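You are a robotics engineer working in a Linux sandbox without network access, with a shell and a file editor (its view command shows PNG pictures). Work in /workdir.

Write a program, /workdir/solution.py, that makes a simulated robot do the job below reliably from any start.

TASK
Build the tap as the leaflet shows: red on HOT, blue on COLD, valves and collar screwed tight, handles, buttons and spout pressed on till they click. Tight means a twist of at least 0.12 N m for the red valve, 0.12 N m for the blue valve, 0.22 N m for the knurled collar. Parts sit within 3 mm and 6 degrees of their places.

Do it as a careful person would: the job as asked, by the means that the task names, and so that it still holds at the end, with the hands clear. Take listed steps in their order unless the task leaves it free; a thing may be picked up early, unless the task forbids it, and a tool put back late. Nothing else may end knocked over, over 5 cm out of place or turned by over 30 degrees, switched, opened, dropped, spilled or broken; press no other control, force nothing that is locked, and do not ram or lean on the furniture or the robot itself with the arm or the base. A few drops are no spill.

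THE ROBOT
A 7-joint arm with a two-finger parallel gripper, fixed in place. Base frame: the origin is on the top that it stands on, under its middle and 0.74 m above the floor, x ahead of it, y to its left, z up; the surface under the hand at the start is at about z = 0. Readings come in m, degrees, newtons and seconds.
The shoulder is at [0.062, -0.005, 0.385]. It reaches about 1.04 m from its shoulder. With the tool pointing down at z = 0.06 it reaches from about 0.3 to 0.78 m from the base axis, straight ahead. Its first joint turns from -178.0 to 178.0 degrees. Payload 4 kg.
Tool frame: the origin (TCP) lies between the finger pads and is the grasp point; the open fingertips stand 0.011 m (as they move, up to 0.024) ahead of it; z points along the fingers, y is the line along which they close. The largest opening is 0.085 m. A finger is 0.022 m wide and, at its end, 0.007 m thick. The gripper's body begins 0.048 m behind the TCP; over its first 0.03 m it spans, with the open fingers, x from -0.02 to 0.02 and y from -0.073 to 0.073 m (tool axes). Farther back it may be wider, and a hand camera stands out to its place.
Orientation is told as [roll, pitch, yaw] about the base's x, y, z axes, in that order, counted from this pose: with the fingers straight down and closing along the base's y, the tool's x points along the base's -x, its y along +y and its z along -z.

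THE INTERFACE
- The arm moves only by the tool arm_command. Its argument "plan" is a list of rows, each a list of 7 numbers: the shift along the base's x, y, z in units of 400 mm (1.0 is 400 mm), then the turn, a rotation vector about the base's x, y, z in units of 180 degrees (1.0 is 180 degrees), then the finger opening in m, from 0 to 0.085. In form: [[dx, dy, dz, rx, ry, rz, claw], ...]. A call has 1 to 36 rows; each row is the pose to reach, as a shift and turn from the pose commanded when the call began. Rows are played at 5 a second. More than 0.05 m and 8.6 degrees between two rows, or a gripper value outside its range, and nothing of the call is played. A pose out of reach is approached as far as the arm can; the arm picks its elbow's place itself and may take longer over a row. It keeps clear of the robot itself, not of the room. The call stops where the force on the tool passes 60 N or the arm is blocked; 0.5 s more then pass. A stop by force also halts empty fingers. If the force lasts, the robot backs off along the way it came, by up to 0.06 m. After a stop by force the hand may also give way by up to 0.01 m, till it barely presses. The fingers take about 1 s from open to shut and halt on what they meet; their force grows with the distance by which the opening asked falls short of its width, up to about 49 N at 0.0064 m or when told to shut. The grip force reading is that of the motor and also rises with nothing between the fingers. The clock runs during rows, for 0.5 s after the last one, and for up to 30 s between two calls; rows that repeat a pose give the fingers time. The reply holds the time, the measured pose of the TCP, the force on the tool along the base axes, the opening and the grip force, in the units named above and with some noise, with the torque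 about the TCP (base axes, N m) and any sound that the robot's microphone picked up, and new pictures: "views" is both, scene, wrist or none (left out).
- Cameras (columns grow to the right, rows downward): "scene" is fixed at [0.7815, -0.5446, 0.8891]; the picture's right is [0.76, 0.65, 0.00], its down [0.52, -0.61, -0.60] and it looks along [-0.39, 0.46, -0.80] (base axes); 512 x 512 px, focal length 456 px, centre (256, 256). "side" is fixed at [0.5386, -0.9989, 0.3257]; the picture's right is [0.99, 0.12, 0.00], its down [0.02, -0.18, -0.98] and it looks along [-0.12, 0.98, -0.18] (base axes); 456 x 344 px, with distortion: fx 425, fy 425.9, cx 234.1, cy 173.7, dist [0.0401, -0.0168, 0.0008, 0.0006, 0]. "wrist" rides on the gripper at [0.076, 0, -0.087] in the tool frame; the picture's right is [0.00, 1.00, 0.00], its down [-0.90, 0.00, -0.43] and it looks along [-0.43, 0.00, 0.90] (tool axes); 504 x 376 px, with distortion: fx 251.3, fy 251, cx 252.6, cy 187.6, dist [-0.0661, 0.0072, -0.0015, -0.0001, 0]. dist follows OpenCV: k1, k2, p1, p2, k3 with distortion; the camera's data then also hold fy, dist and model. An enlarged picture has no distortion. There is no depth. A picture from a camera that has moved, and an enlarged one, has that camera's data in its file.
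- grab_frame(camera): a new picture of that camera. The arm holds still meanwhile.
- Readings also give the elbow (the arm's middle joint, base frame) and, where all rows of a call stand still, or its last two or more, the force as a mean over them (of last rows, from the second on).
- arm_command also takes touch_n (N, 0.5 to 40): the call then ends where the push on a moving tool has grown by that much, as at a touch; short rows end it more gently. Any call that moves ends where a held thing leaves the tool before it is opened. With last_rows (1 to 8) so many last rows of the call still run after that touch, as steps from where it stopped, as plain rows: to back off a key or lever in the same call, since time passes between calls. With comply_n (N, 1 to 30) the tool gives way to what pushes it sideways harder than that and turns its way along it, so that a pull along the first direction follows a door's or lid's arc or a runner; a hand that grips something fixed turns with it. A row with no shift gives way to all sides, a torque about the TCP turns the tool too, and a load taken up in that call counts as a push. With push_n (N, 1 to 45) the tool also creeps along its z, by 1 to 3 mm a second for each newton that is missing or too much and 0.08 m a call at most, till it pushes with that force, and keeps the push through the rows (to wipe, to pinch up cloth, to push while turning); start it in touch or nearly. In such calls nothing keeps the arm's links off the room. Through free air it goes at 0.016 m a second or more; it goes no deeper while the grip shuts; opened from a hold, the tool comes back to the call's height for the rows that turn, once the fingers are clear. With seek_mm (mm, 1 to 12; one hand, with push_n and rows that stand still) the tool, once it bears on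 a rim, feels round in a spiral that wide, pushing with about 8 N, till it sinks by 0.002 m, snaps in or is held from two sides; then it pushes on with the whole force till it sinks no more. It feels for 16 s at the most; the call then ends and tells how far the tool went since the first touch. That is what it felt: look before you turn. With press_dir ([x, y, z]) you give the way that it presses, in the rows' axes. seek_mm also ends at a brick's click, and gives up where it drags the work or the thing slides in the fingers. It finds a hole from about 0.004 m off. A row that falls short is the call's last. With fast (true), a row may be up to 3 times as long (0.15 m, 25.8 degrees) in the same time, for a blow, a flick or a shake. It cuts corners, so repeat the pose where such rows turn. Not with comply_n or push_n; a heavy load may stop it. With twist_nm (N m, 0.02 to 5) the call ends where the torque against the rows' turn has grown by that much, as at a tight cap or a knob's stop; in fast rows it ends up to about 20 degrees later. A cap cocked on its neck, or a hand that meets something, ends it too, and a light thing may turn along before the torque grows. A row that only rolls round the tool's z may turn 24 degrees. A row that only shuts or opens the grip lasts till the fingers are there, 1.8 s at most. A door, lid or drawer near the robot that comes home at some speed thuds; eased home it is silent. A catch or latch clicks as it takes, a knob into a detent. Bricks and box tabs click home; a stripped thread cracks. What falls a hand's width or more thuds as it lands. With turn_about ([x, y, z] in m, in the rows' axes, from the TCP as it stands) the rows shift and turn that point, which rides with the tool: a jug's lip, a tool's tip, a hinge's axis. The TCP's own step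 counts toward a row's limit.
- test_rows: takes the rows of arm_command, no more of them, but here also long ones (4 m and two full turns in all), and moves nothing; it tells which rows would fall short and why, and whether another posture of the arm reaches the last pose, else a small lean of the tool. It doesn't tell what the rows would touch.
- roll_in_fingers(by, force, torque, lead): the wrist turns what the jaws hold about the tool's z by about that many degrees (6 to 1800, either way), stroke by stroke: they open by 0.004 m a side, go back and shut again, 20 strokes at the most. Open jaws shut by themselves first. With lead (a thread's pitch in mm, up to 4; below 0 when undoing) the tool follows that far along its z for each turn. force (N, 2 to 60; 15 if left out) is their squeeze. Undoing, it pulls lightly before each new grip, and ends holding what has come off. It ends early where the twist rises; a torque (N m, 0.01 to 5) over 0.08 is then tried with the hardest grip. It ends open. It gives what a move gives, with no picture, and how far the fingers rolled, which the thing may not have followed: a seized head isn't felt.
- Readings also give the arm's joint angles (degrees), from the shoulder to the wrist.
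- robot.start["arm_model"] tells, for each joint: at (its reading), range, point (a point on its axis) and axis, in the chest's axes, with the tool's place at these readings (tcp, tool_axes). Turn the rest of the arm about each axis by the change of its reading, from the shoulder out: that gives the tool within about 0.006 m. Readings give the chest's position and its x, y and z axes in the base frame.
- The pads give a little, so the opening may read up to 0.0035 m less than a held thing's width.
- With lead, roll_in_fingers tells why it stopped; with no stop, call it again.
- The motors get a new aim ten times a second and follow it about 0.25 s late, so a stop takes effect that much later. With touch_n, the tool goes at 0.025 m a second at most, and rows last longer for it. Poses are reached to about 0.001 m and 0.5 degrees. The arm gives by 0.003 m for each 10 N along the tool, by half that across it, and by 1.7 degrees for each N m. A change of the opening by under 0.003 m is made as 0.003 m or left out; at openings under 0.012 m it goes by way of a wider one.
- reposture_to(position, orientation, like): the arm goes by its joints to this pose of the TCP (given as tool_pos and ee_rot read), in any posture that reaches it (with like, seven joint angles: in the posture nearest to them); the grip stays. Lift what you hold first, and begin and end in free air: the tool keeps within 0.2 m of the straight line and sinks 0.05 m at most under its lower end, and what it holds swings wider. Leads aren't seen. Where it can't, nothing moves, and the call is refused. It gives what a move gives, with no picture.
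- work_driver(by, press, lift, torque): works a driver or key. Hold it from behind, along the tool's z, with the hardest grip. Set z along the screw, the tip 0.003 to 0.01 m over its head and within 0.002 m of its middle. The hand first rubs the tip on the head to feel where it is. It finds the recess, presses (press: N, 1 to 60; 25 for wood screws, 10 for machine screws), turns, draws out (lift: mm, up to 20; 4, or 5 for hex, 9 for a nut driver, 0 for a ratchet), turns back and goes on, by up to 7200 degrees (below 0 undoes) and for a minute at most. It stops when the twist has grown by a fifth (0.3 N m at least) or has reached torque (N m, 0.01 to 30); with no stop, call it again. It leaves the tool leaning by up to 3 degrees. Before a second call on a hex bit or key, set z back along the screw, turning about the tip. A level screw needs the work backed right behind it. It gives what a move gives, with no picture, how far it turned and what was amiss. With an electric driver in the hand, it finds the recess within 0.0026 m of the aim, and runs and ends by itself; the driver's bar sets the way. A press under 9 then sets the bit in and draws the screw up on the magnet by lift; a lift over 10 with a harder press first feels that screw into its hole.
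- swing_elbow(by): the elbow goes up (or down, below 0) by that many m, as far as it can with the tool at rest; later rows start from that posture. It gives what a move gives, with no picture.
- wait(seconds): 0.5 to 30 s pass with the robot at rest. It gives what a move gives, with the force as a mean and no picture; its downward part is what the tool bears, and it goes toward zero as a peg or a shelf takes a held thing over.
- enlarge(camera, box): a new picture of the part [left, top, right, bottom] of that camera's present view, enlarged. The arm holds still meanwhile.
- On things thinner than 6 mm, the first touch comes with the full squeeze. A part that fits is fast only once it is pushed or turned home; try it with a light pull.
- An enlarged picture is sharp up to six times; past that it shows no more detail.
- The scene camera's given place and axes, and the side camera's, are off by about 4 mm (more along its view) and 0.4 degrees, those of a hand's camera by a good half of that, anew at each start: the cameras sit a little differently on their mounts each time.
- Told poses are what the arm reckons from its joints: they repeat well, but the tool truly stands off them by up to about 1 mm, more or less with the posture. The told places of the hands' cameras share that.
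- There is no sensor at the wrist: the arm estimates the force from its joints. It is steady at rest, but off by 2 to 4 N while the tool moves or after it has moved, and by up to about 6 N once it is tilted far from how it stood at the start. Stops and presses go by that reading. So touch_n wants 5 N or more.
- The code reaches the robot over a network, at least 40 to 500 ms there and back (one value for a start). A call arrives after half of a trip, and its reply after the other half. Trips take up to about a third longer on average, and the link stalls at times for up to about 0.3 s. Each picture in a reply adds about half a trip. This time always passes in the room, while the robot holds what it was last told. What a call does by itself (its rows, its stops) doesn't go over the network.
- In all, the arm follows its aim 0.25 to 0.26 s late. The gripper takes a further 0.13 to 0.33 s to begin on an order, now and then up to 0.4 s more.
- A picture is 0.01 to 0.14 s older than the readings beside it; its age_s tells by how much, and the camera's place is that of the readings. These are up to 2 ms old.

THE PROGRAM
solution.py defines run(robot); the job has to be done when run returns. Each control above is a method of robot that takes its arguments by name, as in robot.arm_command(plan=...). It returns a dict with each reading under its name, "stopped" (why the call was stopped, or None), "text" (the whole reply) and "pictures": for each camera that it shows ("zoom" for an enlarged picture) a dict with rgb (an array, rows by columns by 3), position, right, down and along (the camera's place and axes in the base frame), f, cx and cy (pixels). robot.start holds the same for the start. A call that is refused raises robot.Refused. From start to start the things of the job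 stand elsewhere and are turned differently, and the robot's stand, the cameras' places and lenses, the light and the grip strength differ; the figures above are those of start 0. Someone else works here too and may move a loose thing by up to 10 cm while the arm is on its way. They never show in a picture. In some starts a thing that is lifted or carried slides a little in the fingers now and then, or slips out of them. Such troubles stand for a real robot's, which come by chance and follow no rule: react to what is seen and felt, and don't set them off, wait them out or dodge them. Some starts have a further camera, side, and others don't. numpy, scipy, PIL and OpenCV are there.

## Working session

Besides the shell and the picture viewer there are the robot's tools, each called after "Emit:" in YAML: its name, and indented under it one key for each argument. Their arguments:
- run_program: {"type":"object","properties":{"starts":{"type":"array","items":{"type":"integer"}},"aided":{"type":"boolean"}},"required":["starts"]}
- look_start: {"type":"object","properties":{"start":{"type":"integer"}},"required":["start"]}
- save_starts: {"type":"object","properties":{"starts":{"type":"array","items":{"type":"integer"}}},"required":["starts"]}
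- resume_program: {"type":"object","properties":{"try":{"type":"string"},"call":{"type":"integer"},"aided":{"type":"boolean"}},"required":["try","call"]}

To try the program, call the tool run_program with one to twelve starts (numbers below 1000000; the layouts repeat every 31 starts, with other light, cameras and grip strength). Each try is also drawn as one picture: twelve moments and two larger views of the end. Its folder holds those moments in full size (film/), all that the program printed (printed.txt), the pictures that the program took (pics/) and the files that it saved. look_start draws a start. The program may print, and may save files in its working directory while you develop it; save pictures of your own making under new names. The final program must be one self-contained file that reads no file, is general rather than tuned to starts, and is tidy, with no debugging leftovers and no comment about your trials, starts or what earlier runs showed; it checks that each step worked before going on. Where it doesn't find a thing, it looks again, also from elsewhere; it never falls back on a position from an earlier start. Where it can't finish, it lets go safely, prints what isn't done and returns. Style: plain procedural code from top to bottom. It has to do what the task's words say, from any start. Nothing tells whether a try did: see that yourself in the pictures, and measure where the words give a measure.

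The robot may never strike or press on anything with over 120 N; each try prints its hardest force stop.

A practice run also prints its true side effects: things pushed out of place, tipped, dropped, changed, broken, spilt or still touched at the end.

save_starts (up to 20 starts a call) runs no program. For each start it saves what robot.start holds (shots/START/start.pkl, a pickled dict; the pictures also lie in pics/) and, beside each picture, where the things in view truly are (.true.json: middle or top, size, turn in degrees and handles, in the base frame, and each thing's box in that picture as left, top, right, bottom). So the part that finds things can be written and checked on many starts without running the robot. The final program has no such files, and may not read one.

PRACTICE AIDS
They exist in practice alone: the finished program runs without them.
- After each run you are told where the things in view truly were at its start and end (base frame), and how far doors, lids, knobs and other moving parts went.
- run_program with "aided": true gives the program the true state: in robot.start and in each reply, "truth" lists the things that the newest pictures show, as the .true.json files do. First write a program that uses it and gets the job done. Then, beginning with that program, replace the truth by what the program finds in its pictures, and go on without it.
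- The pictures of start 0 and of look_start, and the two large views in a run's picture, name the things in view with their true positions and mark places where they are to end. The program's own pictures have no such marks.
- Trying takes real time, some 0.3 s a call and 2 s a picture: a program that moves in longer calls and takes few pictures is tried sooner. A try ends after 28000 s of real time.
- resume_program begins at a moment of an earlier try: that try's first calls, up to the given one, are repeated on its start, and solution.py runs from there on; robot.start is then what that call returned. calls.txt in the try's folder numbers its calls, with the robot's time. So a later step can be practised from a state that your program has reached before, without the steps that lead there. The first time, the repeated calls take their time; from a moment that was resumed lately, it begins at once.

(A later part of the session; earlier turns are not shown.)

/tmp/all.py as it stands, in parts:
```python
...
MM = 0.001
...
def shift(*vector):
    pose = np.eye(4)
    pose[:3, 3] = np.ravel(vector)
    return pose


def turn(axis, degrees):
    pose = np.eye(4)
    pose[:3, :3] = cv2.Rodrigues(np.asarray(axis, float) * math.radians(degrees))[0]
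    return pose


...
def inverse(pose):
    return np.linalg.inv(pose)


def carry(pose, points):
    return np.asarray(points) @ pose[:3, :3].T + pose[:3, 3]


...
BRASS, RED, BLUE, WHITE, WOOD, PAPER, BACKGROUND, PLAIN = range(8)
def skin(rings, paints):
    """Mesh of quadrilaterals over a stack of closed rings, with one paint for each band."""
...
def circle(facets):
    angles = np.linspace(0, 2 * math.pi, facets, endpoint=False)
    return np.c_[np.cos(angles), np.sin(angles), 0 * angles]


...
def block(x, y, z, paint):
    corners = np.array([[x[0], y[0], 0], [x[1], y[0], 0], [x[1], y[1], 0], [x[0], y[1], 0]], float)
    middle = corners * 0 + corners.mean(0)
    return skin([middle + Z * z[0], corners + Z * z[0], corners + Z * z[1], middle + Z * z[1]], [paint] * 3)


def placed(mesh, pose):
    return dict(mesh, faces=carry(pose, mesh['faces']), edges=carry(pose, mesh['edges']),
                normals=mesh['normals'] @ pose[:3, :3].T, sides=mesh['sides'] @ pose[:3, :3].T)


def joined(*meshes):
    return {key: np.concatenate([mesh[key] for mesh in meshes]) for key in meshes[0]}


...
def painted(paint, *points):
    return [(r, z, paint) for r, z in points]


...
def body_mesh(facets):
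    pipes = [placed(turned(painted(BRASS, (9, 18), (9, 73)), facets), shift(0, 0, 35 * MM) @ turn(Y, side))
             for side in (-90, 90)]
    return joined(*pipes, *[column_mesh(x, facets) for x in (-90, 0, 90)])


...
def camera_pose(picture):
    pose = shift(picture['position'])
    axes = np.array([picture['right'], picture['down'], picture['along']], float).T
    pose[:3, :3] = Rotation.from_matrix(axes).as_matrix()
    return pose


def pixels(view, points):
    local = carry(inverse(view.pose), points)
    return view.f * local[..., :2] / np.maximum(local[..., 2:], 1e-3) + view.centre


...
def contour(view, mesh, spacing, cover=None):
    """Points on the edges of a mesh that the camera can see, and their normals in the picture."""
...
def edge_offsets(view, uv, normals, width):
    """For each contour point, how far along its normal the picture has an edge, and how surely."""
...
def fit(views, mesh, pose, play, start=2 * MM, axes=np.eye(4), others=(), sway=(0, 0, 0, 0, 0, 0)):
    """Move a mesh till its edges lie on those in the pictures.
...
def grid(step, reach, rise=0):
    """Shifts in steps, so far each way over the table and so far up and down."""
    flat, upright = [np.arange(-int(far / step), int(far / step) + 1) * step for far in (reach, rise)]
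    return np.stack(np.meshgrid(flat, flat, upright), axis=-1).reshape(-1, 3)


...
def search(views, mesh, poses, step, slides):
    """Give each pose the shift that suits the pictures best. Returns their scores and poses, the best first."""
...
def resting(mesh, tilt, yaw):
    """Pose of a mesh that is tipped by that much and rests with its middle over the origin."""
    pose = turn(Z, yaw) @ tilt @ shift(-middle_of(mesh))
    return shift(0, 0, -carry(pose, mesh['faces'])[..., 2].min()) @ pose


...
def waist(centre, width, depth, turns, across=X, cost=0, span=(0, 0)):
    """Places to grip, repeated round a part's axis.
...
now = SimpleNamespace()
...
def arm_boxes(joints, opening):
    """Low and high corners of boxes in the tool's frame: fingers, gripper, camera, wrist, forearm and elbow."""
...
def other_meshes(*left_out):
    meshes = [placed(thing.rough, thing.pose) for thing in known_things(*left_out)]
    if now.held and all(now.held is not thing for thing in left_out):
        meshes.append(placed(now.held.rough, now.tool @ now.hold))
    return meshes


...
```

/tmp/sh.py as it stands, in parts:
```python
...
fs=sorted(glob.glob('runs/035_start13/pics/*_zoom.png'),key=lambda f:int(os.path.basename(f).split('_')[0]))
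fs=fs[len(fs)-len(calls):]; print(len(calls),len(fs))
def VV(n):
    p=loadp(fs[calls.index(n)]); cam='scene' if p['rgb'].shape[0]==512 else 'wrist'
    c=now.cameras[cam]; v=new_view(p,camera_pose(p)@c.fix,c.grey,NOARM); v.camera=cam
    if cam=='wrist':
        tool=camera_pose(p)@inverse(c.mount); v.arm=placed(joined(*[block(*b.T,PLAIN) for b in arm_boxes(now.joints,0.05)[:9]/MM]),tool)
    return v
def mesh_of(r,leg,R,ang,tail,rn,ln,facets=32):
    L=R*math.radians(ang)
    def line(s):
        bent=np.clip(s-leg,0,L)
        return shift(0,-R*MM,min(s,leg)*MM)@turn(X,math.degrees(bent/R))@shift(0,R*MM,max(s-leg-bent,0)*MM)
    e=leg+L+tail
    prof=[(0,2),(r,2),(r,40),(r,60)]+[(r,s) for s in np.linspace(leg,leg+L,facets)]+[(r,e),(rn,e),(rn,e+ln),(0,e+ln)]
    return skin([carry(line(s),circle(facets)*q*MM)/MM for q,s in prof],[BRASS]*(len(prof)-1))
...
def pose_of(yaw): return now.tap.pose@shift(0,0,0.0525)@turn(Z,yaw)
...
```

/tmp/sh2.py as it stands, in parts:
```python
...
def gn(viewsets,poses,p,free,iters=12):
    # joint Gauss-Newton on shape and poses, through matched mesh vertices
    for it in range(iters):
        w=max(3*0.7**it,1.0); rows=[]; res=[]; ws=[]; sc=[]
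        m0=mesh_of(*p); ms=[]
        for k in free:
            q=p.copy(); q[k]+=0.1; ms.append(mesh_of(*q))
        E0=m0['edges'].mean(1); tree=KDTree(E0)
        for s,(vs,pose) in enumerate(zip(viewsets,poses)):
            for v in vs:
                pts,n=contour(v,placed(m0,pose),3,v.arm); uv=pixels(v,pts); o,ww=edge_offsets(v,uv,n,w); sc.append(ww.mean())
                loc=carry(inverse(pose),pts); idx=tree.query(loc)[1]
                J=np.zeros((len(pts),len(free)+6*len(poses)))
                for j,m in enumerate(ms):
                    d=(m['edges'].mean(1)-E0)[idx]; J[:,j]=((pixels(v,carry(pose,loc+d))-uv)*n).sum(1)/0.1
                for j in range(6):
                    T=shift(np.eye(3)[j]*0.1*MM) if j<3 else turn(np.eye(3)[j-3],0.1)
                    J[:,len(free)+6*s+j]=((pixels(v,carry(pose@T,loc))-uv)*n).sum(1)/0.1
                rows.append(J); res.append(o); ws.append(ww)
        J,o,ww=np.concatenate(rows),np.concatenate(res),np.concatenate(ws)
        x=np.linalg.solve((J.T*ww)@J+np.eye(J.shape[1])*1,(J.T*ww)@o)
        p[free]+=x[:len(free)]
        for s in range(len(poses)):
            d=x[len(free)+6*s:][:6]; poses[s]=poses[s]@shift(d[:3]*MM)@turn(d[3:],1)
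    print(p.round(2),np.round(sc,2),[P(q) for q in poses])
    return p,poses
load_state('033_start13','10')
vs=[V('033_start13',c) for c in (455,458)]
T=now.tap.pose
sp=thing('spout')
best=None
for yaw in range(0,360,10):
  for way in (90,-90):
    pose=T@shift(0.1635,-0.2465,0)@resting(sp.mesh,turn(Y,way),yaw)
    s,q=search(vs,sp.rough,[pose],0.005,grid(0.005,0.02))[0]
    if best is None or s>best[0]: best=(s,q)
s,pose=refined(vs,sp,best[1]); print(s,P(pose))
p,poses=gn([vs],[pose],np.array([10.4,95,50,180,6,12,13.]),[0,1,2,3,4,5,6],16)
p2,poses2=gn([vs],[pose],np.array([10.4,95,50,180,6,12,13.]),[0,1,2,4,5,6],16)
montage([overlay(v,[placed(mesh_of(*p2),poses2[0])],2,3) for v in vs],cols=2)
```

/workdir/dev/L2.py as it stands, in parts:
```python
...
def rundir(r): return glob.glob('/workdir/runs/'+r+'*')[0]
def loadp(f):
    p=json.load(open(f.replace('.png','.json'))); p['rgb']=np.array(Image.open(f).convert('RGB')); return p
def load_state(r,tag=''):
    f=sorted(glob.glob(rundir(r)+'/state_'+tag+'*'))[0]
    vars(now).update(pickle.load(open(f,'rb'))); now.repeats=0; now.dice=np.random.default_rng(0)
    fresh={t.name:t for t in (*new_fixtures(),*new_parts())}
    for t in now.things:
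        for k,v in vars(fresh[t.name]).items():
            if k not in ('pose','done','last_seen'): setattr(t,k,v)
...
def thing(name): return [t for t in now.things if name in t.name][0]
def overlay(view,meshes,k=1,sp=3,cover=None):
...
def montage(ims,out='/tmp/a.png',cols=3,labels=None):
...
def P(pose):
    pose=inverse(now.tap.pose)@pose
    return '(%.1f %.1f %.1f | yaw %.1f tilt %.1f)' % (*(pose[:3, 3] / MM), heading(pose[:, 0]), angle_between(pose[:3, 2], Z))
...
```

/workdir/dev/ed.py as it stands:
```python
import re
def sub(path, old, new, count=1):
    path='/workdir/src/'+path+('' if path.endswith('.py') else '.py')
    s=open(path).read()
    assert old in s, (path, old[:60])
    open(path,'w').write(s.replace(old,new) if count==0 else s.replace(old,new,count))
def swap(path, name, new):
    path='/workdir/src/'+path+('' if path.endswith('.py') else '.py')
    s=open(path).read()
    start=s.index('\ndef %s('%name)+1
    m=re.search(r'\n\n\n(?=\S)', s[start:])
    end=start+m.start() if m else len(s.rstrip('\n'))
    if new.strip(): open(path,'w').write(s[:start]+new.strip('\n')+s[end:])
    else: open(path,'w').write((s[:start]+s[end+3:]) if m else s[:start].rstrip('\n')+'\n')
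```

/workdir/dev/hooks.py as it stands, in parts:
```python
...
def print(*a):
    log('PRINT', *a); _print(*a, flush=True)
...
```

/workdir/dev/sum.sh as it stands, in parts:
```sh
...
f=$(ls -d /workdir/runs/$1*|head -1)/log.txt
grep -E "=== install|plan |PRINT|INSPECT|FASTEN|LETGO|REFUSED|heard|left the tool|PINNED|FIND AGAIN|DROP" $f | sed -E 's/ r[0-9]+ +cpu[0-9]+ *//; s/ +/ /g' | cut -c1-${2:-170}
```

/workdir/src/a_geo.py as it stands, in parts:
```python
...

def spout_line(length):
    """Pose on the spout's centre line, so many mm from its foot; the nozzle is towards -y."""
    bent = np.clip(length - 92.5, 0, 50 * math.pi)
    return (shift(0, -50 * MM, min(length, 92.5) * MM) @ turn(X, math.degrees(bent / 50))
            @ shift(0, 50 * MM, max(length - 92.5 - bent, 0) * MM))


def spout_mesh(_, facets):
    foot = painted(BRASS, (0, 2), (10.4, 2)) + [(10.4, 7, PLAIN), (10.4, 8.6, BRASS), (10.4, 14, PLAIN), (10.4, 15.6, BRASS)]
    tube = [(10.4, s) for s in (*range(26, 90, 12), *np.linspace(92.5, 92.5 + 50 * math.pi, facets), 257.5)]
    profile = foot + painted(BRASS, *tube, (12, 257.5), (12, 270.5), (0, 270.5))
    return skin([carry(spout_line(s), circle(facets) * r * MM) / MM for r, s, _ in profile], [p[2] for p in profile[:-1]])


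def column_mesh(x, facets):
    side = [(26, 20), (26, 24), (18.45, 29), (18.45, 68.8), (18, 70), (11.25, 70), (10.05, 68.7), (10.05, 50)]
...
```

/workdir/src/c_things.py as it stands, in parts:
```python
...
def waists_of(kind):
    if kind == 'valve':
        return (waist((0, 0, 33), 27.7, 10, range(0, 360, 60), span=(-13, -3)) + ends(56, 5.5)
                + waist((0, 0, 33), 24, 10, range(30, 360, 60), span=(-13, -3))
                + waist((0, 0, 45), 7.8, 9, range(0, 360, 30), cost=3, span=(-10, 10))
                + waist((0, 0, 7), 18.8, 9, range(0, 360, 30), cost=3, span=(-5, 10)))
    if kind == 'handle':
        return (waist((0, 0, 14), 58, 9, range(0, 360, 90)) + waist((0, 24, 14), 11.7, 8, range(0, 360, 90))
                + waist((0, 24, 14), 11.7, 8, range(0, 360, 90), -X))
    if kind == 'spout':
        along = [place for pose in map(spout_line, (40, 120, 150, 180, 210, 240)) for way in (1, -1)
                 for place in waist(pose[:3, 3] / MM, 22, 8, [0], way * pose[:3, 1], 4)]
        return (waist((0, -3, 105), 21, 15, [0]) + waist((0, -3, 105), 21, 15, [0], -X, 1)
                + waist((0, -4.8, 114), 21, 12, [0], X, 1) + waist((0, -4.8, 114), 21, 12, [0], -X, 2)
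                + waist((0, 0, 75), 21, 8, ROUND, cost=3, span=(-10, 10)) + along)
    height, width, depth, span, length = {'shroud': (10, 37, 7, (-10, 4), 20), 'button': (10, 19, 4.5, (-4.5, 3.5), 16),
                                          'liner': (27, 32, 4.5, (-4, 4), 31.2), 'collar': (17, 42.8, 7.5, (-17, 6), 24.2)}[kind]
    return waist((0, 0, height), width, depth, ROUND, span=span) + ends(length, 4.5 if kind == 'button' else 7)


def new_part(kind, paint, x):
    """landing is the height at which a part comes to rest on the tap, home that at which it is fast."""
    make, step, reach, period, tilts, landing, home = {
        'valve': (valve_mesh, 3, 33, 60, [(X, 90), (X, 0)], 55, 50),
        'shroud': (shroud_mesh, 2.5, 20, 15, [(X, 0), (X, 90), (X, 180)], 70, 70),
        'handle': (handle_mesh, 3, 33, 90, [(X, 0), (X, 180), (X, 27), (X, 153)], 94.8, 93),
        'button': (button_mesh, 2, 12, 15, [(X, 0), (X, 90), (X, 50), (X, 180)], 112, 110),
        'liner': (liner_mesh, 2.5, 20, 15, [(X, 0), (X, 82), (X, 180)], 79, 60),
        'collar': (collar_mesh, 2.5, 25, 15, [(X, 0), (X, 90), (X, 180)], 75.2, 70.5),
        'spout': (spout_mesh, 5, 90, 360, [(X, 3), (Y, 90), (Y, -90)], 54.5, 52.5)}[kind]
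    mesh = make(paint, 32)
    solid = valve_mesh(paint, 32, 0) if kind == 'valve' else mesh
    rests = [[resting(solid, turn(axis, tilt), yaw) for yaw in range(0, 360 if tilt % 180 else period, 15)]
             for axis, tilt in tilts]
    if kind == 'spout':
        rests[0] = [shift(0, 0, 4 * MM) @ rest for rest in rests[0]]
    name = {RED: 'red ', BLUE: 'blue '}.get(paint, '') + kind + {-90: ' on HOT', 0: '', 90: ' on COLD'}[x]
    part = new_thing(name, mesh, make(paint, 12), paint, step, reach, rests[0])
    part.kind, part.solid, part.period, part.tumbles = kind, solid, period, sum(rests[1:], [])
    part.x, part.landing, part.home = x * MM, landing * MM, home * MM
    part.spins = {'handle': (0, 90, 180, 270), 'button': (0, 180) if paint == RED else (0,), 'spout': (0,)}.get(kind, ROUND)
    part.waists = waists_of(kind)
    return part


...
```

View /tmp/a.png

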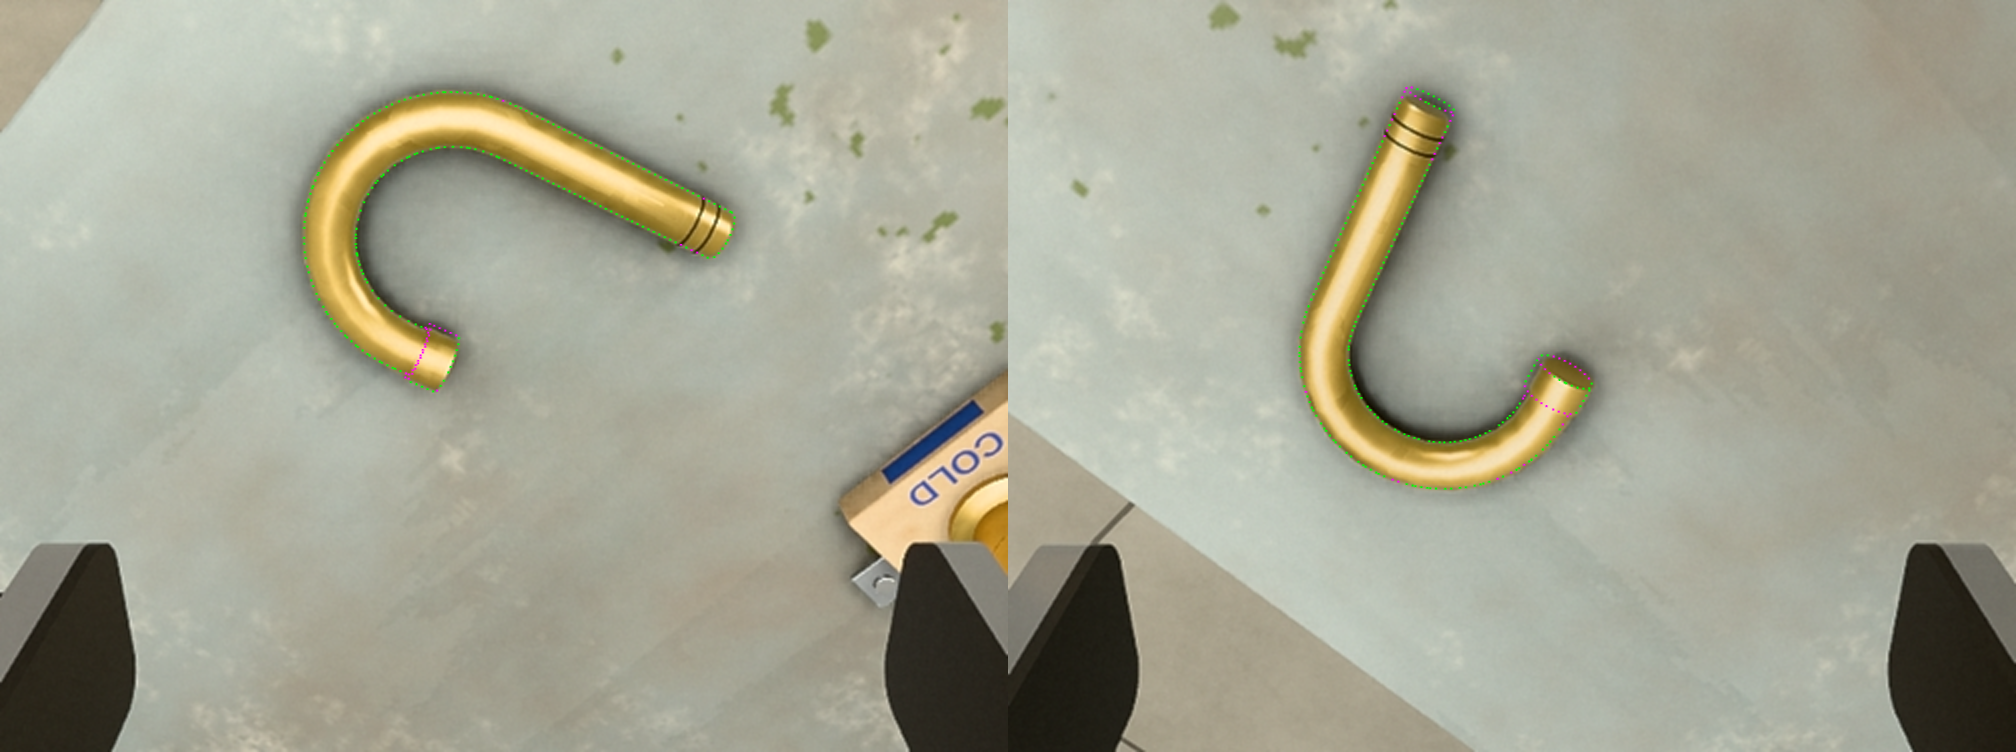

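```bash
cd /workdir; python - <<'E'
s=open('/tmp/sh2.py').read()
s=s[:s.index("load_state('033_start13'")]
s=s.replace("x=np.linalg.solve((J.T*ww)@J+np.eye(J.shape[1])*1,","x=np.linalg.solve((J.T*ww)@J+np.diag([1]*len(free)+PRI*len(poses)),")
s+='''
load_state('033_start13','10')
T=now.tap.pose; sp=thing('spout'); sets=[]; poses=[]
calls=[int(l.split()[0]) for l in open(rundir('033_start13')+'/calls.txt') if 'enlarge' in l]
for cs,c in (((455,458),(163.5,-246.5)),([n for n in calls if 562<n<=569],(162.1,-257.8)),([n for n in calls if 609<n<=617],(201.8,-221.2))):
    vs=[V('033_start13',n) for n in cs]
    ps=[T@shift(c[0]*MM,c[1]*MM,0)@resting(sp.mesh,turn(Y,way),yaw) for yaw in range(0,360,4) for way in (90,-90)]
    s,q=search(vs,sp.rough,ps,0.002,grid(0.002,0.012))[0]; print(cs,s,P(q)); sets.append(vs); poses.append(shift(0,0,-1*MM)@q)
PRI=[3000,1,1,1,30000,30000]
p,poses1=gn(sets,list(poses),np.array([10.4,95,50,180,6,12,13.]),[0,1,2,3,4,5,6],16)
p2,poses2=gn(sets,list(poses),np.array([10.4,95,50,180,6,12,13.]),[0,1,2,4,5,6],16)
montage([overlay(v,[placed(mesh_of(*p2),q)],2,3)[100:560,200:900] for vs,q in zip(sets,poses2) for v in vs],cols=2)
'''
open('/tmp/sh3.py','w').write(s)
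E
OMP_NUM_THREADS=1 python /tmp/sh3.py
```

```text
84 84
(455, 458) 0.6704667278998169 (96.9 -182.3 12.0 | yaw 104.0 tilt 90.0)
[566, 569] 0.7475591561235008 (183.9 -168.9 12.0 | yaw 43.9 tilt 90.0)
[614, 617] 0.7074601511815413 (248.4 -301.7 12.0 | yaw -91.9 tilt 90.0)
[ 10.07  97.2   49.31 178.5    8.25  11.65  13.3 ] [0.62 0.56 0.65 0.63 0.61 0.69] ['(96.2 -181.6 11.0 | yaw 151.9 tilt 90.0)', '(179.9 -166.1 10.9 | yaw -122.9 tilt 90.0)', '(253.1 -301.4 11.0 | yaw 58.0 tilt 90.0)']
[ 10.08  96.91  49.45 180.     7.37  11.67  12.83] [0.62 0.57 0.62 0.63 0.6  0.7 ] ['(96.4 -181.5 11.0 | yaw 153.0 tilt 90.0)', '(180.0 -166.2 10.9 | yaw -122.4 tilt 90.0)', '(253.0 -301.4 11.0 | yaw 61.4 tilt 90.0)']
```

View /tmp/a.png

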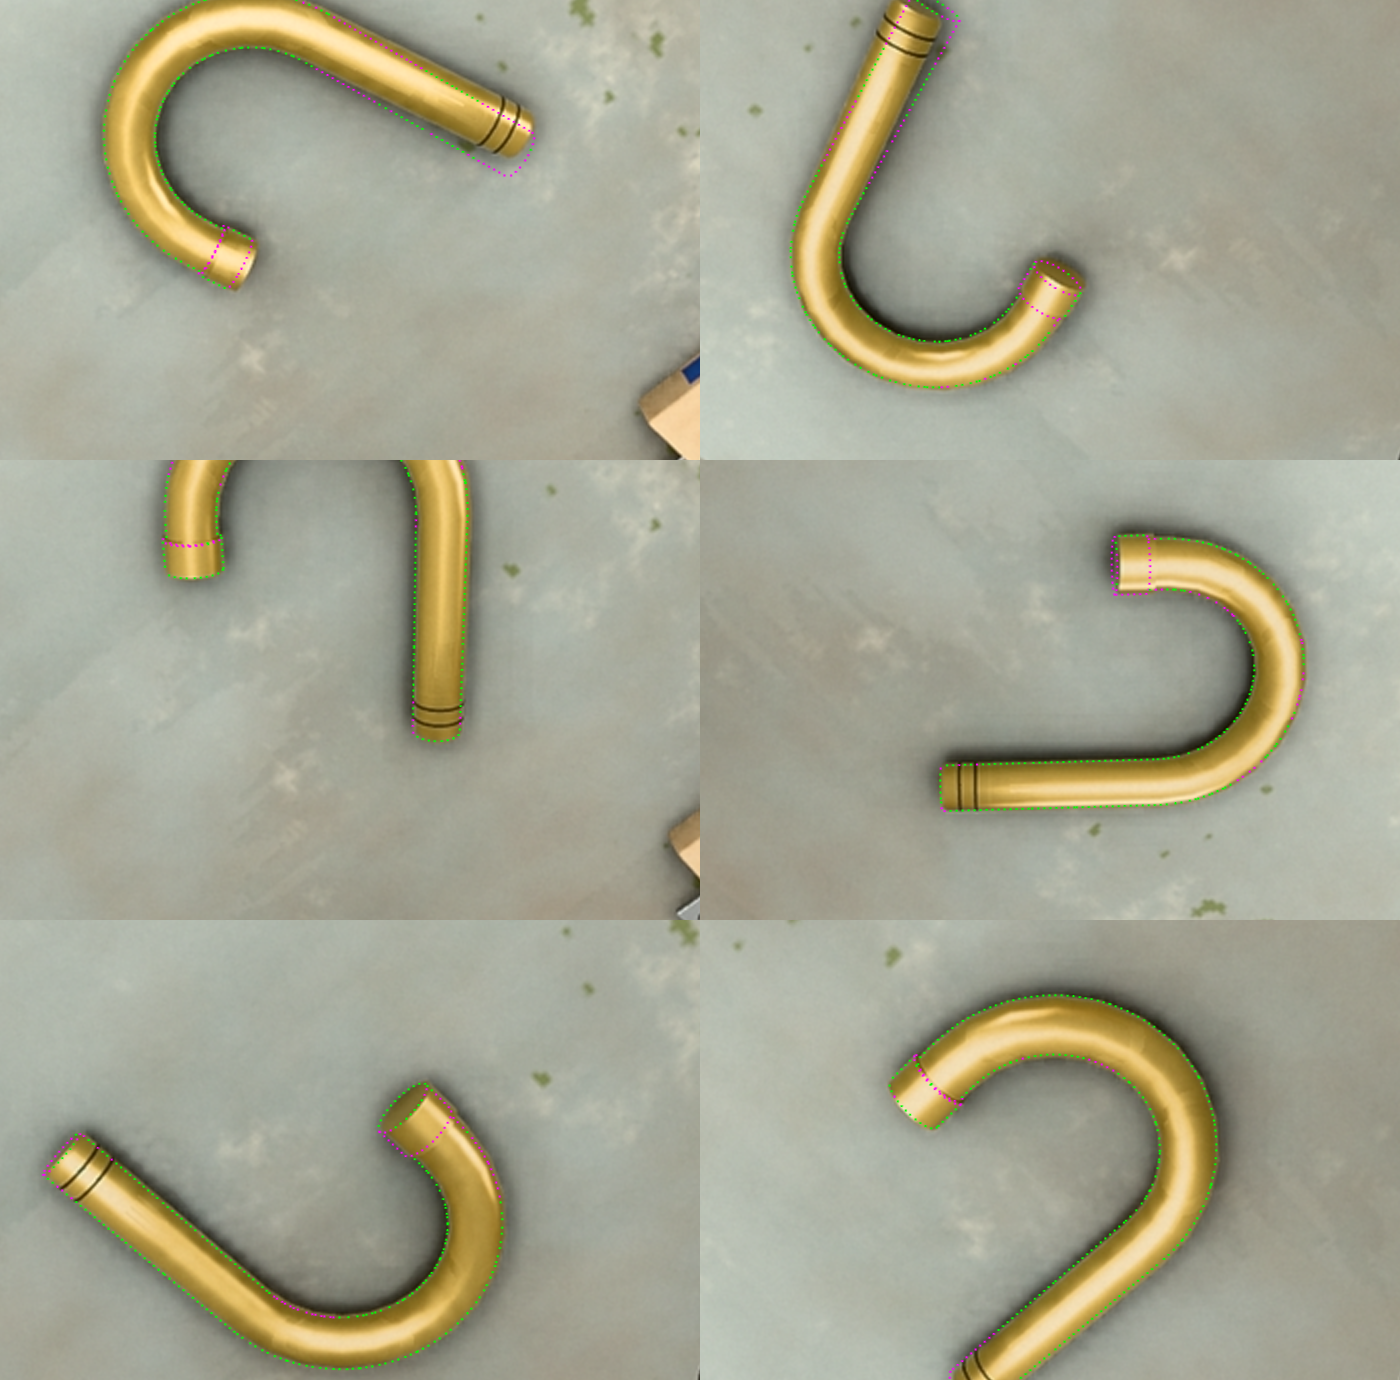

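```bash
cd /workdir; grep -E "hold \[|fit #.* edges" runs/035_start13/log.txt | grep -B1 "hold \[" | sed -E 's/ r[0-9]+ +cpu[0-9]+ *//; s/ +/ /g' | head -20; cat > /tmp/sh4.py <<'E'
__name__='x'
exec(open('/tmp/sh.py').read())
def mesh_of(r,leg,R,tail,rn,ln,facets=32):
    L=R*math.pi
    def line(s):
        bent=np.clip(s-leg,0,L)
        return shift(0,-R*MM,min(s,leg)*MM)@turn(X,math.degrees(bent/R))@shift(0,R*MM,max(s-leg-bent,0)*MM)
    e=leg+L+tail
    prof=painted(BRASS,(0,.5),(r-1.5,.5),(r,2))+[(r,7,PLAIN),(r,8.6,BRASS),(r,14,PLAIN),(r,15.6,BRASS)]+painted(BRASS,(r,40),(r,60),*[(r,s) for s in np.linspace(leg,leg+L,facets)],(r,e),(rn,e),(rn,e+ln),(0,e+ln))
    return skin([carry(line(s),circle(facets)*q*MM)/MM for q,s,_ in prof],[q[2] for q in prof[:-1]])
def armed(n,width):
    v=VV(n); w=VV(n if v.camera=='wrist' else n-1); c=now.cameras['wrist']; tool=w.pose@inverse(c.fix)
    p=loadp(fs[calls.index(n if v.camera=='wrist' else n-1)]); tool=camera_pose(p)@inverse(c.mount)
    v.arm=joined(oth,placed(joined(*[block(*b.T,PLAIN) for b in arm_boxes(now.joints,width)[:10]/MM]),tool)); return v
T=now.tap.pose
sets=[[armed(n,.05) for n in (430,431,434,435,438,439)],[armed(n,.05) for n in (464,465,471,472,475,476)]]; poses=[pose_of(-.8),pose_of(-1)]; pri=[[30,30,.1,300,300,1]]*2
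for c in (415,451,487,527,562,595,631):
    c=min([n for n in calls if n+1 in calls and n+2 in calls],key=lambda n:abs(n-c))
    vs=[armed(n,.021) for n in (c,c+1,c+2)]
    m=mesh_of(10.4,94,50,6,11.7,13)
    s,q=search(vs[1:],m,[T@shift(0,0,.125)@turn(X,t) for t in (-3,-1.5,0,1.5,3)],.0015,grid(.001,.005,.004))[0]
    q,e=fit(vs,m,q,[3*MM]*3+[3]*3,2*MM); print(c,s,e,P(q)); sets.append(vs); poses.append(q); pri.append([.1]*6)
p=np.array([10.4,94.5,50,6,11.7,13]); free=[0,1,2,3,4,5]; off=np.zeros(2)
for it in range(14):
    w=max(2.5*0.75**it,1.0); rows=[]; res=[]; ws=[]; sc=[]
    m0=mesh_of(*p); ms=[mesh_of(*(p+0.1*np.eye(6)[k])) for k in free]; E0=m0['edges'].mean(1); tree=KDTree(E0)
    for s,(vs,pose) in enumerate(zip(sets,poses)):
        for v in vs:
            pts,n=contour(v,placed(m0,pose),3,v.arm)
            if len(pts)<5: continue
            uv=pixels(v,pts); o,ww=edge_offsets(v,uv,n,w); sc.append(ww.mean())
            loc=carry(inverse(pose),pts); idx=tree.query(loc)[1]; J=np.zeros((len(pts),8+6*len(poses)))
            for j,m in enumerate(ms): J[:,j]=((pixels(v,carry(pose,loc+(m['edges'].mean(1)-E0)[idx]))-uv)*n).sum(1)/0.1
            for j in range(2): J[:,6+j]=(v.camera=='scene')*((pixels(v,pts-v.pose[:3,j]*0.1*MM)-uv)*n).sum(1)/0.1
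            for j in range(6):
                D=shift(np.eye(3)[j]*0.1*MM) if j<3 else turn(np.eye(3)[j-3],0.1)
                J[:,8+6*s+j]=((pixels(v,carry(pose@D,loc))-uv)*n).sum(1)/0.1
            rows.append(J); res.append(o); ws.append(ww)
    J,o,ww=np.concatenate(rows),np.concatenate(res),np.concatenate(ws)
    x=np.linalg.solve((J.T*ww)@J+np.diag([1]*8+[a*(1e4 if a>=30 else 1) for b in pri for a in b]),(J.T*ww)@o)
    p+=x[:6]; off+=x[6:8]
    for vs in sets:
        for v in vs:
            if v.camera=='scene': v.pose=v.pose@shift(x[6]*MM,x[7]*MM,0)
    for s in range(len(poses)):
        d=x[8+6*s:][:6]; poses[s]=poses[s]@shift(d[:3]*MM)@turn(d[3:],1)
print(p.round(2),off.round(2),np.round(sc,2)); print(*[P(q) for q in poses],sep='\n')
montage([overlay(sets[s][k],[placed(mesh_of(*p),poses[s])],1,3,sets[s][k].arm) for s,k in ((0,1),(0,4),(2,0),(2,2),(3,2),(5,2))])
E
OMP_NUM_THREADS=1 python /tmp/sh4.py
```

```text
[1106 c417] fit #5 c416 edges 0.75 moved [-1.7 0.1 -1.9] [0.2 0.7 0.1]
[1106 c417] hold [41.7 1. 84.6] [-0.537 -0.008 -0.844]
--
[1174 c453] fit #32 c452 edges 0.73 moved [-1.8 -0.3 -1. ] [-1.7 1.8 1.3]
[1174 c453] hold [ 1.8 -0. 112.7] [ 0.012 -0.002 -1. ]
--
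[1238 c489] fit #66 c488 edges 0.75 moved [-1.2 -0.7 -0.2] [-1.5 2. 1.4]
[1238 c489] hold [ 1.9 -0.4 112.4] [ 0.014 -0.003 -1. ]
--
[1301 c527] fit #100 c526 edges 0.64 moved [ 1.3 -0.5 1.1] [-1.5 1.1 0.4]
[1301 c527] hold [ -0.3 2. 111. ] [-0.015 -0.005 -1. ]
--
[1305 c531] fit #104 c530 edges 0.68 moved [-1.3 -0.2 -0.1] [ 0. 0.1 -0.1]
[1305 c531] hold [ -1.4 1. 111.1] [-0.014 -0.003 -1. ]
--
[1359 c564] fit #131 c563 edges 0.65 moved [ 0.5 -0.3 1.1] [-1.1 1. 0.4]
[1359 c564] hold [ -0.6 0.9 111.5] [-0.014 -0.004 -1. ]
--
[1422 c597] fit #158 c596 edges 0.74 moved [-2.2 -0.4 -2.2] [-1.6 1.8 1.6]
[1422 c597] hold [ 31.3 0.1 111.3] [-0.265 -0.004 -0.964]
84 84
415 0.5376191376405381 0.7889479097657525 (2.0 2.1 123.5 | yaw -0.9 tilt 1.4)
451 0.5575962381198605 0.7650752577706427 (0.4 4.6 126.0 | yaw 0.2 tilt 3.3)
487 0.5642101499040713 0.7873647735049498 (-0.4 5.3 125.7 | yaw 0.2 tilt 3.2)
525 0.6644127000481074 0.6860328067732216 (0.1 4.2 126.1 | yaw -0.2 tilt 3.1)
562 0.6661833640336752 0.6712446716601779 (0.6 3.3 125.2 | yaw -0.3 tilt 2.4)
595 0.6366618385306726 0.7803740078245859 (-0.6 5.0 125.2 | yaw 0.3 tilt 3.0)
631 0.5581378923261223 0.7482461371605859 (-0.1 4.9 125.6 | yaw 0.2 tilt 3.2)
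[10.36 94.71 49.71  5.93 11.69 13.83] [-0.86 -1.25] [0.87 0.77 0.85 0.77 0.8  0.79 0.84 0.78 0.84 0.78 0.8  0.79 0.84 0.77 0.83 0.8  0.64 0.85 0.82 0.66 0.86 0.49 0.79 0.84 0.46 0.72 0.86 0.83 0.81 0.79 0.78 0.66 0.85]
(0.0 0.0 53.0 | yaw -0.9 tilt 0.0)
(0.0 0.0 53.0 | yaw -1.4 tilt 0.0)
(2.5 3.0 124.5 | yaw -0.8 tilt 1.7)
(0.4 5.1 127.5 | yaw 0.2 tilt 3.4)
(-0.3 5.8 127.3 | yaw 0.1 tilt 3.4)
(0.3 5.2 127.4 | yaw -0.0 tilt 3.4)
(0.9 4.4 126.4 | yaw -0.1 tilt 2.7)
(-0.6 5.7 126.6 | yaw 0.3 tilt 3.2)
(-0.1 5.4 127.1 | yaw 0.2 tilt 3.3)
```

View /tmp/a.png

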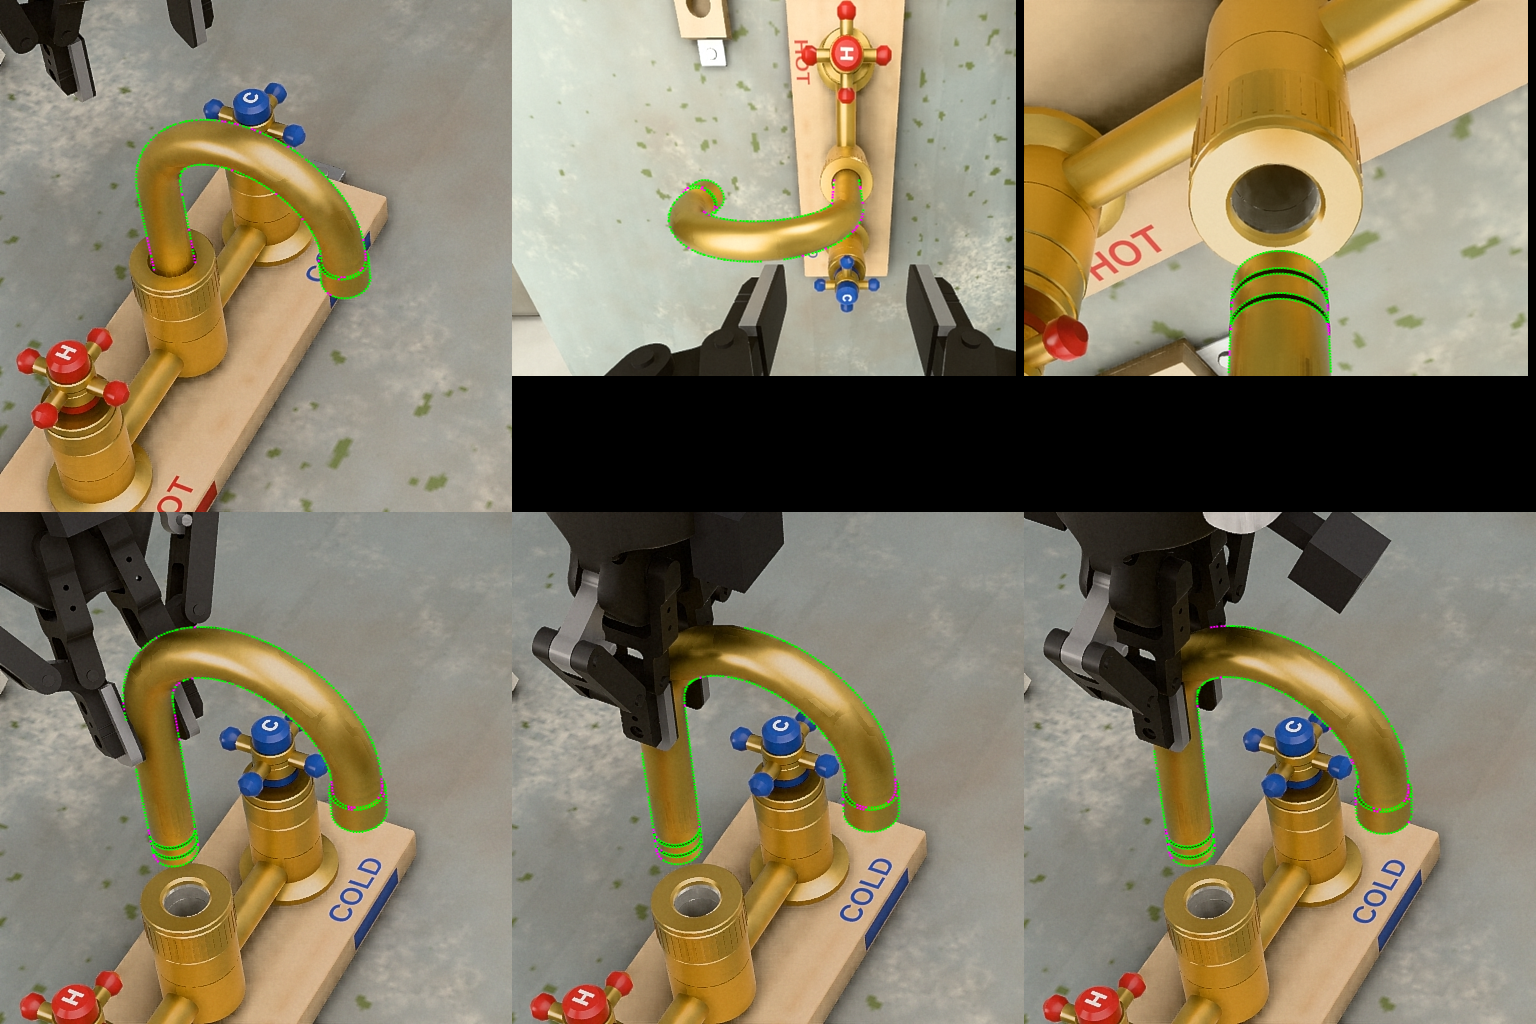

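```bash
cd /workdir; cat > /tmp/e5.py <<'E'
exec(open('dev/ed.py').read())
swap('a_geo','spout_line','''
def spout_line(length):
    """Pose on the spout's centre line, so many mm from its foot; the nozzle is towards -y."""
    bent = np.clip(length - 94, 0, 50 * math.pi)
    return (shift(0, -50 * MM, min(length, 94) * MM) @ turn(X, math.degrees(bent / 50))
            @ shift(0, 50 * MM, max(length - 94 - bent, 0) * MM))
''')
swap('a_geo','spout_mesh','''
def spout_mesh(_, facets):
    rings = [(10.4, 6.5, PLAIN), (10.4, 8.1, BRASS), (10.4, 13.5, PLAIN), (10.4, 15.1, BRASS)]
    tube = [(10.4, s) for s in (*range(26, 90, 12), *np.linspace(94, 94 + 50 * math.pi, facets), 257)]
    profile = (painted(BRASS, (0, 0), (8.9, 0), (10.4, 1.5)) + rings
               + painted(BRASS, *tube, (11.7, 257), (11.7, 270.8), (0, 270.8)))
    return skin([carry(spout_line(s), circle(facets) * r * MM) / MM for r, s, _ in profile], [p[2] for p in profile[:-1]])
''')
sub('c_things',"(Y, -90)], 54.5, 52.5)","(Y, -90)], 55.5, 53.5)")
sub('c_things',"waist((0, -3, 105), 21, 15, [0]) + waist((0, -3, 105), 21, 15, [0], -X, 1)","waist((0, -3, 106), 21, 15, [0]) + waist((0, -3, 106), 21, 15, [0], -X, 1)")
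sub('c_things',"(0, -4.8, 114)","(0, -4.8, 115)",0)
E
python /tmp/e5.py; cat > /tmp/sh5.py <<'E'
__name__='x'
exec(open('/tmp/sh.py').read())
s=open('/tmp/sh4.py').read(); exec(s[s.index('def armed'):s.index('T=now.tap.pose')])
T=now.tap.pose; sp=thing('spout')
for c in (430,434,438,464,471,475,501,543,576,609):
    c=min([n for n in calls if n+1 in calls and VV(n+1).camera=='scene' and abs(n-c)<3],key=lambda n:abs(n-c))
    vs=[armed(n,.05) for n in (c,c+1)]; q=T@shift(-.0008,-.0008,.0525); out=[]
    for k in range(3):
        q,e=fit(vs,sp.mesh,q,[MM, MM, 2 * MM, 2, 2, 5],2*MM); out.append('%.2f'%e+P(q))
    print(c,*out)
for c in (415,451,487,525,562,595,631):
    vs=[armed(n,.021) for n in (c,c+1,c+2)]
    q,e=fit(vs,sp.mesh,T@shift(0,0,.125),[3*MM]*3+[3]*3,2*MM); print(c,'%.2f'%e,P(q))
E
OMP_NUM_THREADS=1 python /tmp/sh5.py
```

```text
84 84
430 0.80(-0.7 -1.0 51.9 | yaw -0.9 tilt 0.4) 0.82(-0.8 -1.1 51.8 | yaw -0.9 tilt 0.5) 0.82(-0.8 -1.1 51.8 | yaw -0.9 tilt 0.5)
434 0.82(-0.2 -0.7 51.3 | yaw -1.0 tilt 0.4) 0.82(-0.2 -0.6 51.2 | yaw -1.0 tilt 0.4) 0.82(-0.2 -0.5 51.2 | yaw -0.9 tilt 0.4)
438 0.76(-0.6 -0.9 51.1 | yaw -1.0 tilt 0.7) 0.76(-0.7 -0.9 50.9 | yaw -1.0 tilt 0.8) 0.76(-0.7 -0.9 50.8 | yaw -1.0 tilt 0.8)
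464 0.82(-0.4 -0.9 51.5 | yaw -1.5 tilt 0.5) 0.82(-0.7 -1.1 51.4 | yaw -1.5 tilt 0.6) 0.82(-0.6 -1.0 51.4 | yaw -1.5 tilt 0.6)
471 0.77(-0.3 -0.9 50.7 | yaw -1.5 tilt 0.7) 0.79(-0.4 -1.0 50.5 | yaw -1.5 tilt 0.8) 0.79(-0.5 -1.0 50.5 | yaw -1.5 tilt 0.9)
475 0.77(-0.6 -0.8 50.8 | yaw -1.5 tilt 0.8) 0.79(-0.9 -1.0 50.5 | yaw -1.5 tilt 1.0) 0.79(-1.0 -1.1 50.5 | yaw -1.4 tilt 1.0)
501 0.84(-0.3 -0.6 51.9 | yaw -1.4 tilt 0.2) 0.84(-0.5 -0.7 51.8 | yaw -1.5 tilt 0.3) 0.84(-0.6 -0.9 51.7 | yaw -1.5 tilt 0.5)
543 0.77(-0.3 -0.5 51.6 | yaw -0.6 tilt 0.2) 0.78(-0.2 -0.3 51.8 | yaw -0.6 tilt 0.1) 0.78(-0.1 -0.2 51.8 | yaw -0.6 tilt 0.0)
576 0.82(-0.3 -0.6 51.2 | yaw -0.6 tilt 0.4) 0.81(0.0 -0.3 51.2 | yaw -0.6 tilt 0.2) 0.81(0.3 -0.0 51.3 | yaw -0.6 tilt 0.1)
609 0.78(-0.2 -0.5 51.9 | yaw -1.3 tilt 0.1) 0.79(-0.4 -0.5 51.9 | yaw -1.3 tilt 0.2) 0.79(-0.4 -0.6 51.9 | yaw -1.3 tilt 0.2)
415 0.79 (2.0 2.1 124.0 | yaw -0.8 tilt 1.6)
451 0.77 (0.4 4.6 126.3 | yaw 0.2 tilt 3.2)
487 0.79 (-0.3 5.2 126.1 | yaw 0.2 tilt 3.2)
525 0.67 (0.4 4.3 126.3 | yaw -0.1 tilt 3.1)
562 0.64 (0.7 3.3 125.7 | yaw -0.1 tilt 2.5)
595 0.79 (-0.5 4.9 125.5 | yaw 0.2 tilt 3.0)
631 0.77 (-0.0 4.9 125.9 | yaw 0.2 tilt 3.1)
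```

```bash
cd /workdir; grep "  camera" runs/03[23]*/log.txt | sed -E 's/ r[0-9]+ +cpu[0-9]+ *//; s/ +/ /g' | cut -c1-150; cat > /tmp/sh6.py <<'E'
__name__='x'
exec(open('/tmp/sh.py').read())
T=now.tap.pose; sp=thing('spout')
done=[placed(p.mesh,inverse(T)@p.pose) for p in now.parts if p.done and p.kind in ('shroud','handle','button','collar')]
ims=[]
for name,m in (('body',body_mesh(32)),('tap',now.tap.mesh),('all',joined(body_mesh(32),*done))):
    v=VV(431); t=v.pose.copy()
    q,e=fit([v],m,T,[0]*6,2*MM,others=[] if name=='all' else other_meshes(now.tap,sp),sway=[3*MM,3*MM,0,0,0,0]); print(name,e,(inverse(t)@v.pose)[:3,3]/MM)
    ims.append(overlay(v,[placed(m,T)],1))
montage(ims)
E
OMP_NUM_THREADS=1 python /tmp/sh6.py
```

```text
runs/032_start10/log.txt:[ 36 c27 ] camera wrist [-1.2974 0.161 -0.6983] [ 0.1241 0.1323 -0.0061] tap [ 0.5582 -0.2904 -0.0009] 135.2223556437525 [-0.
runs/032_start10/log.txt:[ 36 c29 ] camera scene [11.0114 10.3217 -0.2345] [ 0.58 -0.5042 0.185 ] tap [ 0.5582 -0.2904 -0.0009] 135.2223556437525 [-0.
runs/032_start11/log.txt:[ 32 c26 ] camera wrist [-1.226 1.686 0.1526] [-0.0634 -0.1231 -0.1586] tap [ 0.525 0.1847 -0.0003] 45.069174420334804 [-0.00
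runs/032_start11/log.txt:[ 32 c28 ] camera scene [-3.7442 7.9669 6.3274] [ 0.3772 0.5429 -0.9143] tap [ 0.525 0.1847 -0.0003] 45.069174420334804 [-0.0
runs/032_start4/log.txt:[ 52 c26 ] camera wrist [ 2.0167 -0.2832 -7.2135] [ 0.0247 -0.1973 -0.153 ] tap [0.3975 0.2094 0.0008] 0.05257884941184015 [0.
runs/032_start4/log.txt:[ 52 c28 ] camera scene [-7.0366 -6.0694 4.8817] [-0.2277 -0.1168 0.0244] tap [0.3975 0.2094 0.0008] 0.05257884941184015 [0.00
runs/032_start9/log.txt:[ 51 c26 ] camera wrist [ 0.2044 1.9844 -3.5888] [-0.1269 -0.1186 -0.2699] tap [ 0.501 -0.0621 0.0003] -44.900251757213894 [ 0
runs/032_start9/log.txt:[ 51 c28 ] camera scene [-2.9608 4.2645 -1.8483] [ 0.3926 0.5132 -0.3973] tap [ 0.501 -0.0621 0.0003] -44.900251757213894 [ 0.
runs/033_start10/log.txt:[ 37 c27 ] camera wrist [-1.2946 0.4041 -1.1505] [ 0.1364 0.1418 -0.0729] tap [ 0.5582 -0.2903 -0.0005] 135.29743150416022 [-
runs/033_start10/log.txt:[ 37 c29 ] camera scene [11.4845 10.4673 -0.6618] [ 0.6061 -0.5214 0.1346] tap [ 0.5582 -0.2903 -0.0005] 135.29743150416022 [
runs/033_start11/log.txt:[ 34 c26 ] camera wrist [-1.107 1.3423 0.3033] [-0.1108 -0.1293 -0.1566] tap [ 0.5249 0.1848 -0.0005] 45.05253018502447 [-0.0
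runs/033_start11/log.txt:[ 34 c28 ] camera scene [-3.8434 8.2543 6.4609] [ 0.3897 0.5522 -0.9045] tap [ 0.5249 0.1848 -0.0005] 45.05253018502447 [-0.0
runs/033_start12/log.txt:[ 44 c27 ] camera wrist [-1.5208 -0.8763 -0.674 ] [-0.1083 -0.1023 -0.138 ] tap [0.6001 0.2091 0. ] 0.29535115802630274 [0.00
runs/033_start12/log.txt:[ 44 c29 ] camera scene [ 1.217 10.2513 5.1901] [ 1.0209 -0.277 -0.4772] tap [0.6001 0.2091 0. ] 0.29535115802630274 [0.001 0
runs/033_start13/log.txt:[ 52 c26 ] camera wrist [-1.2842 0.5079 -0.5492] [-0.0559 0.185 -0.0521] tap [ 0.5594 -0.2891 -0.0001] 135.2070539060747 [ 0.
runs/033_start13/log.txt:[ 52 c28 ] camera scene [10.2271 6.0575 6.7146] [ 0.7556 -0.481 0.1073] tap [ 0.5594 -0.2891 -0.0001] 135.2070539060747 [ 0.0
84 84
body 0.694082676823396 [0.3181 0.0705 0.    ]
tap 0.5520747252507423 [ 0.2357 -0.0669 -0.    ]
all 0.543827394994553 [ 0.1237 -0.0611 -0.    ]
```

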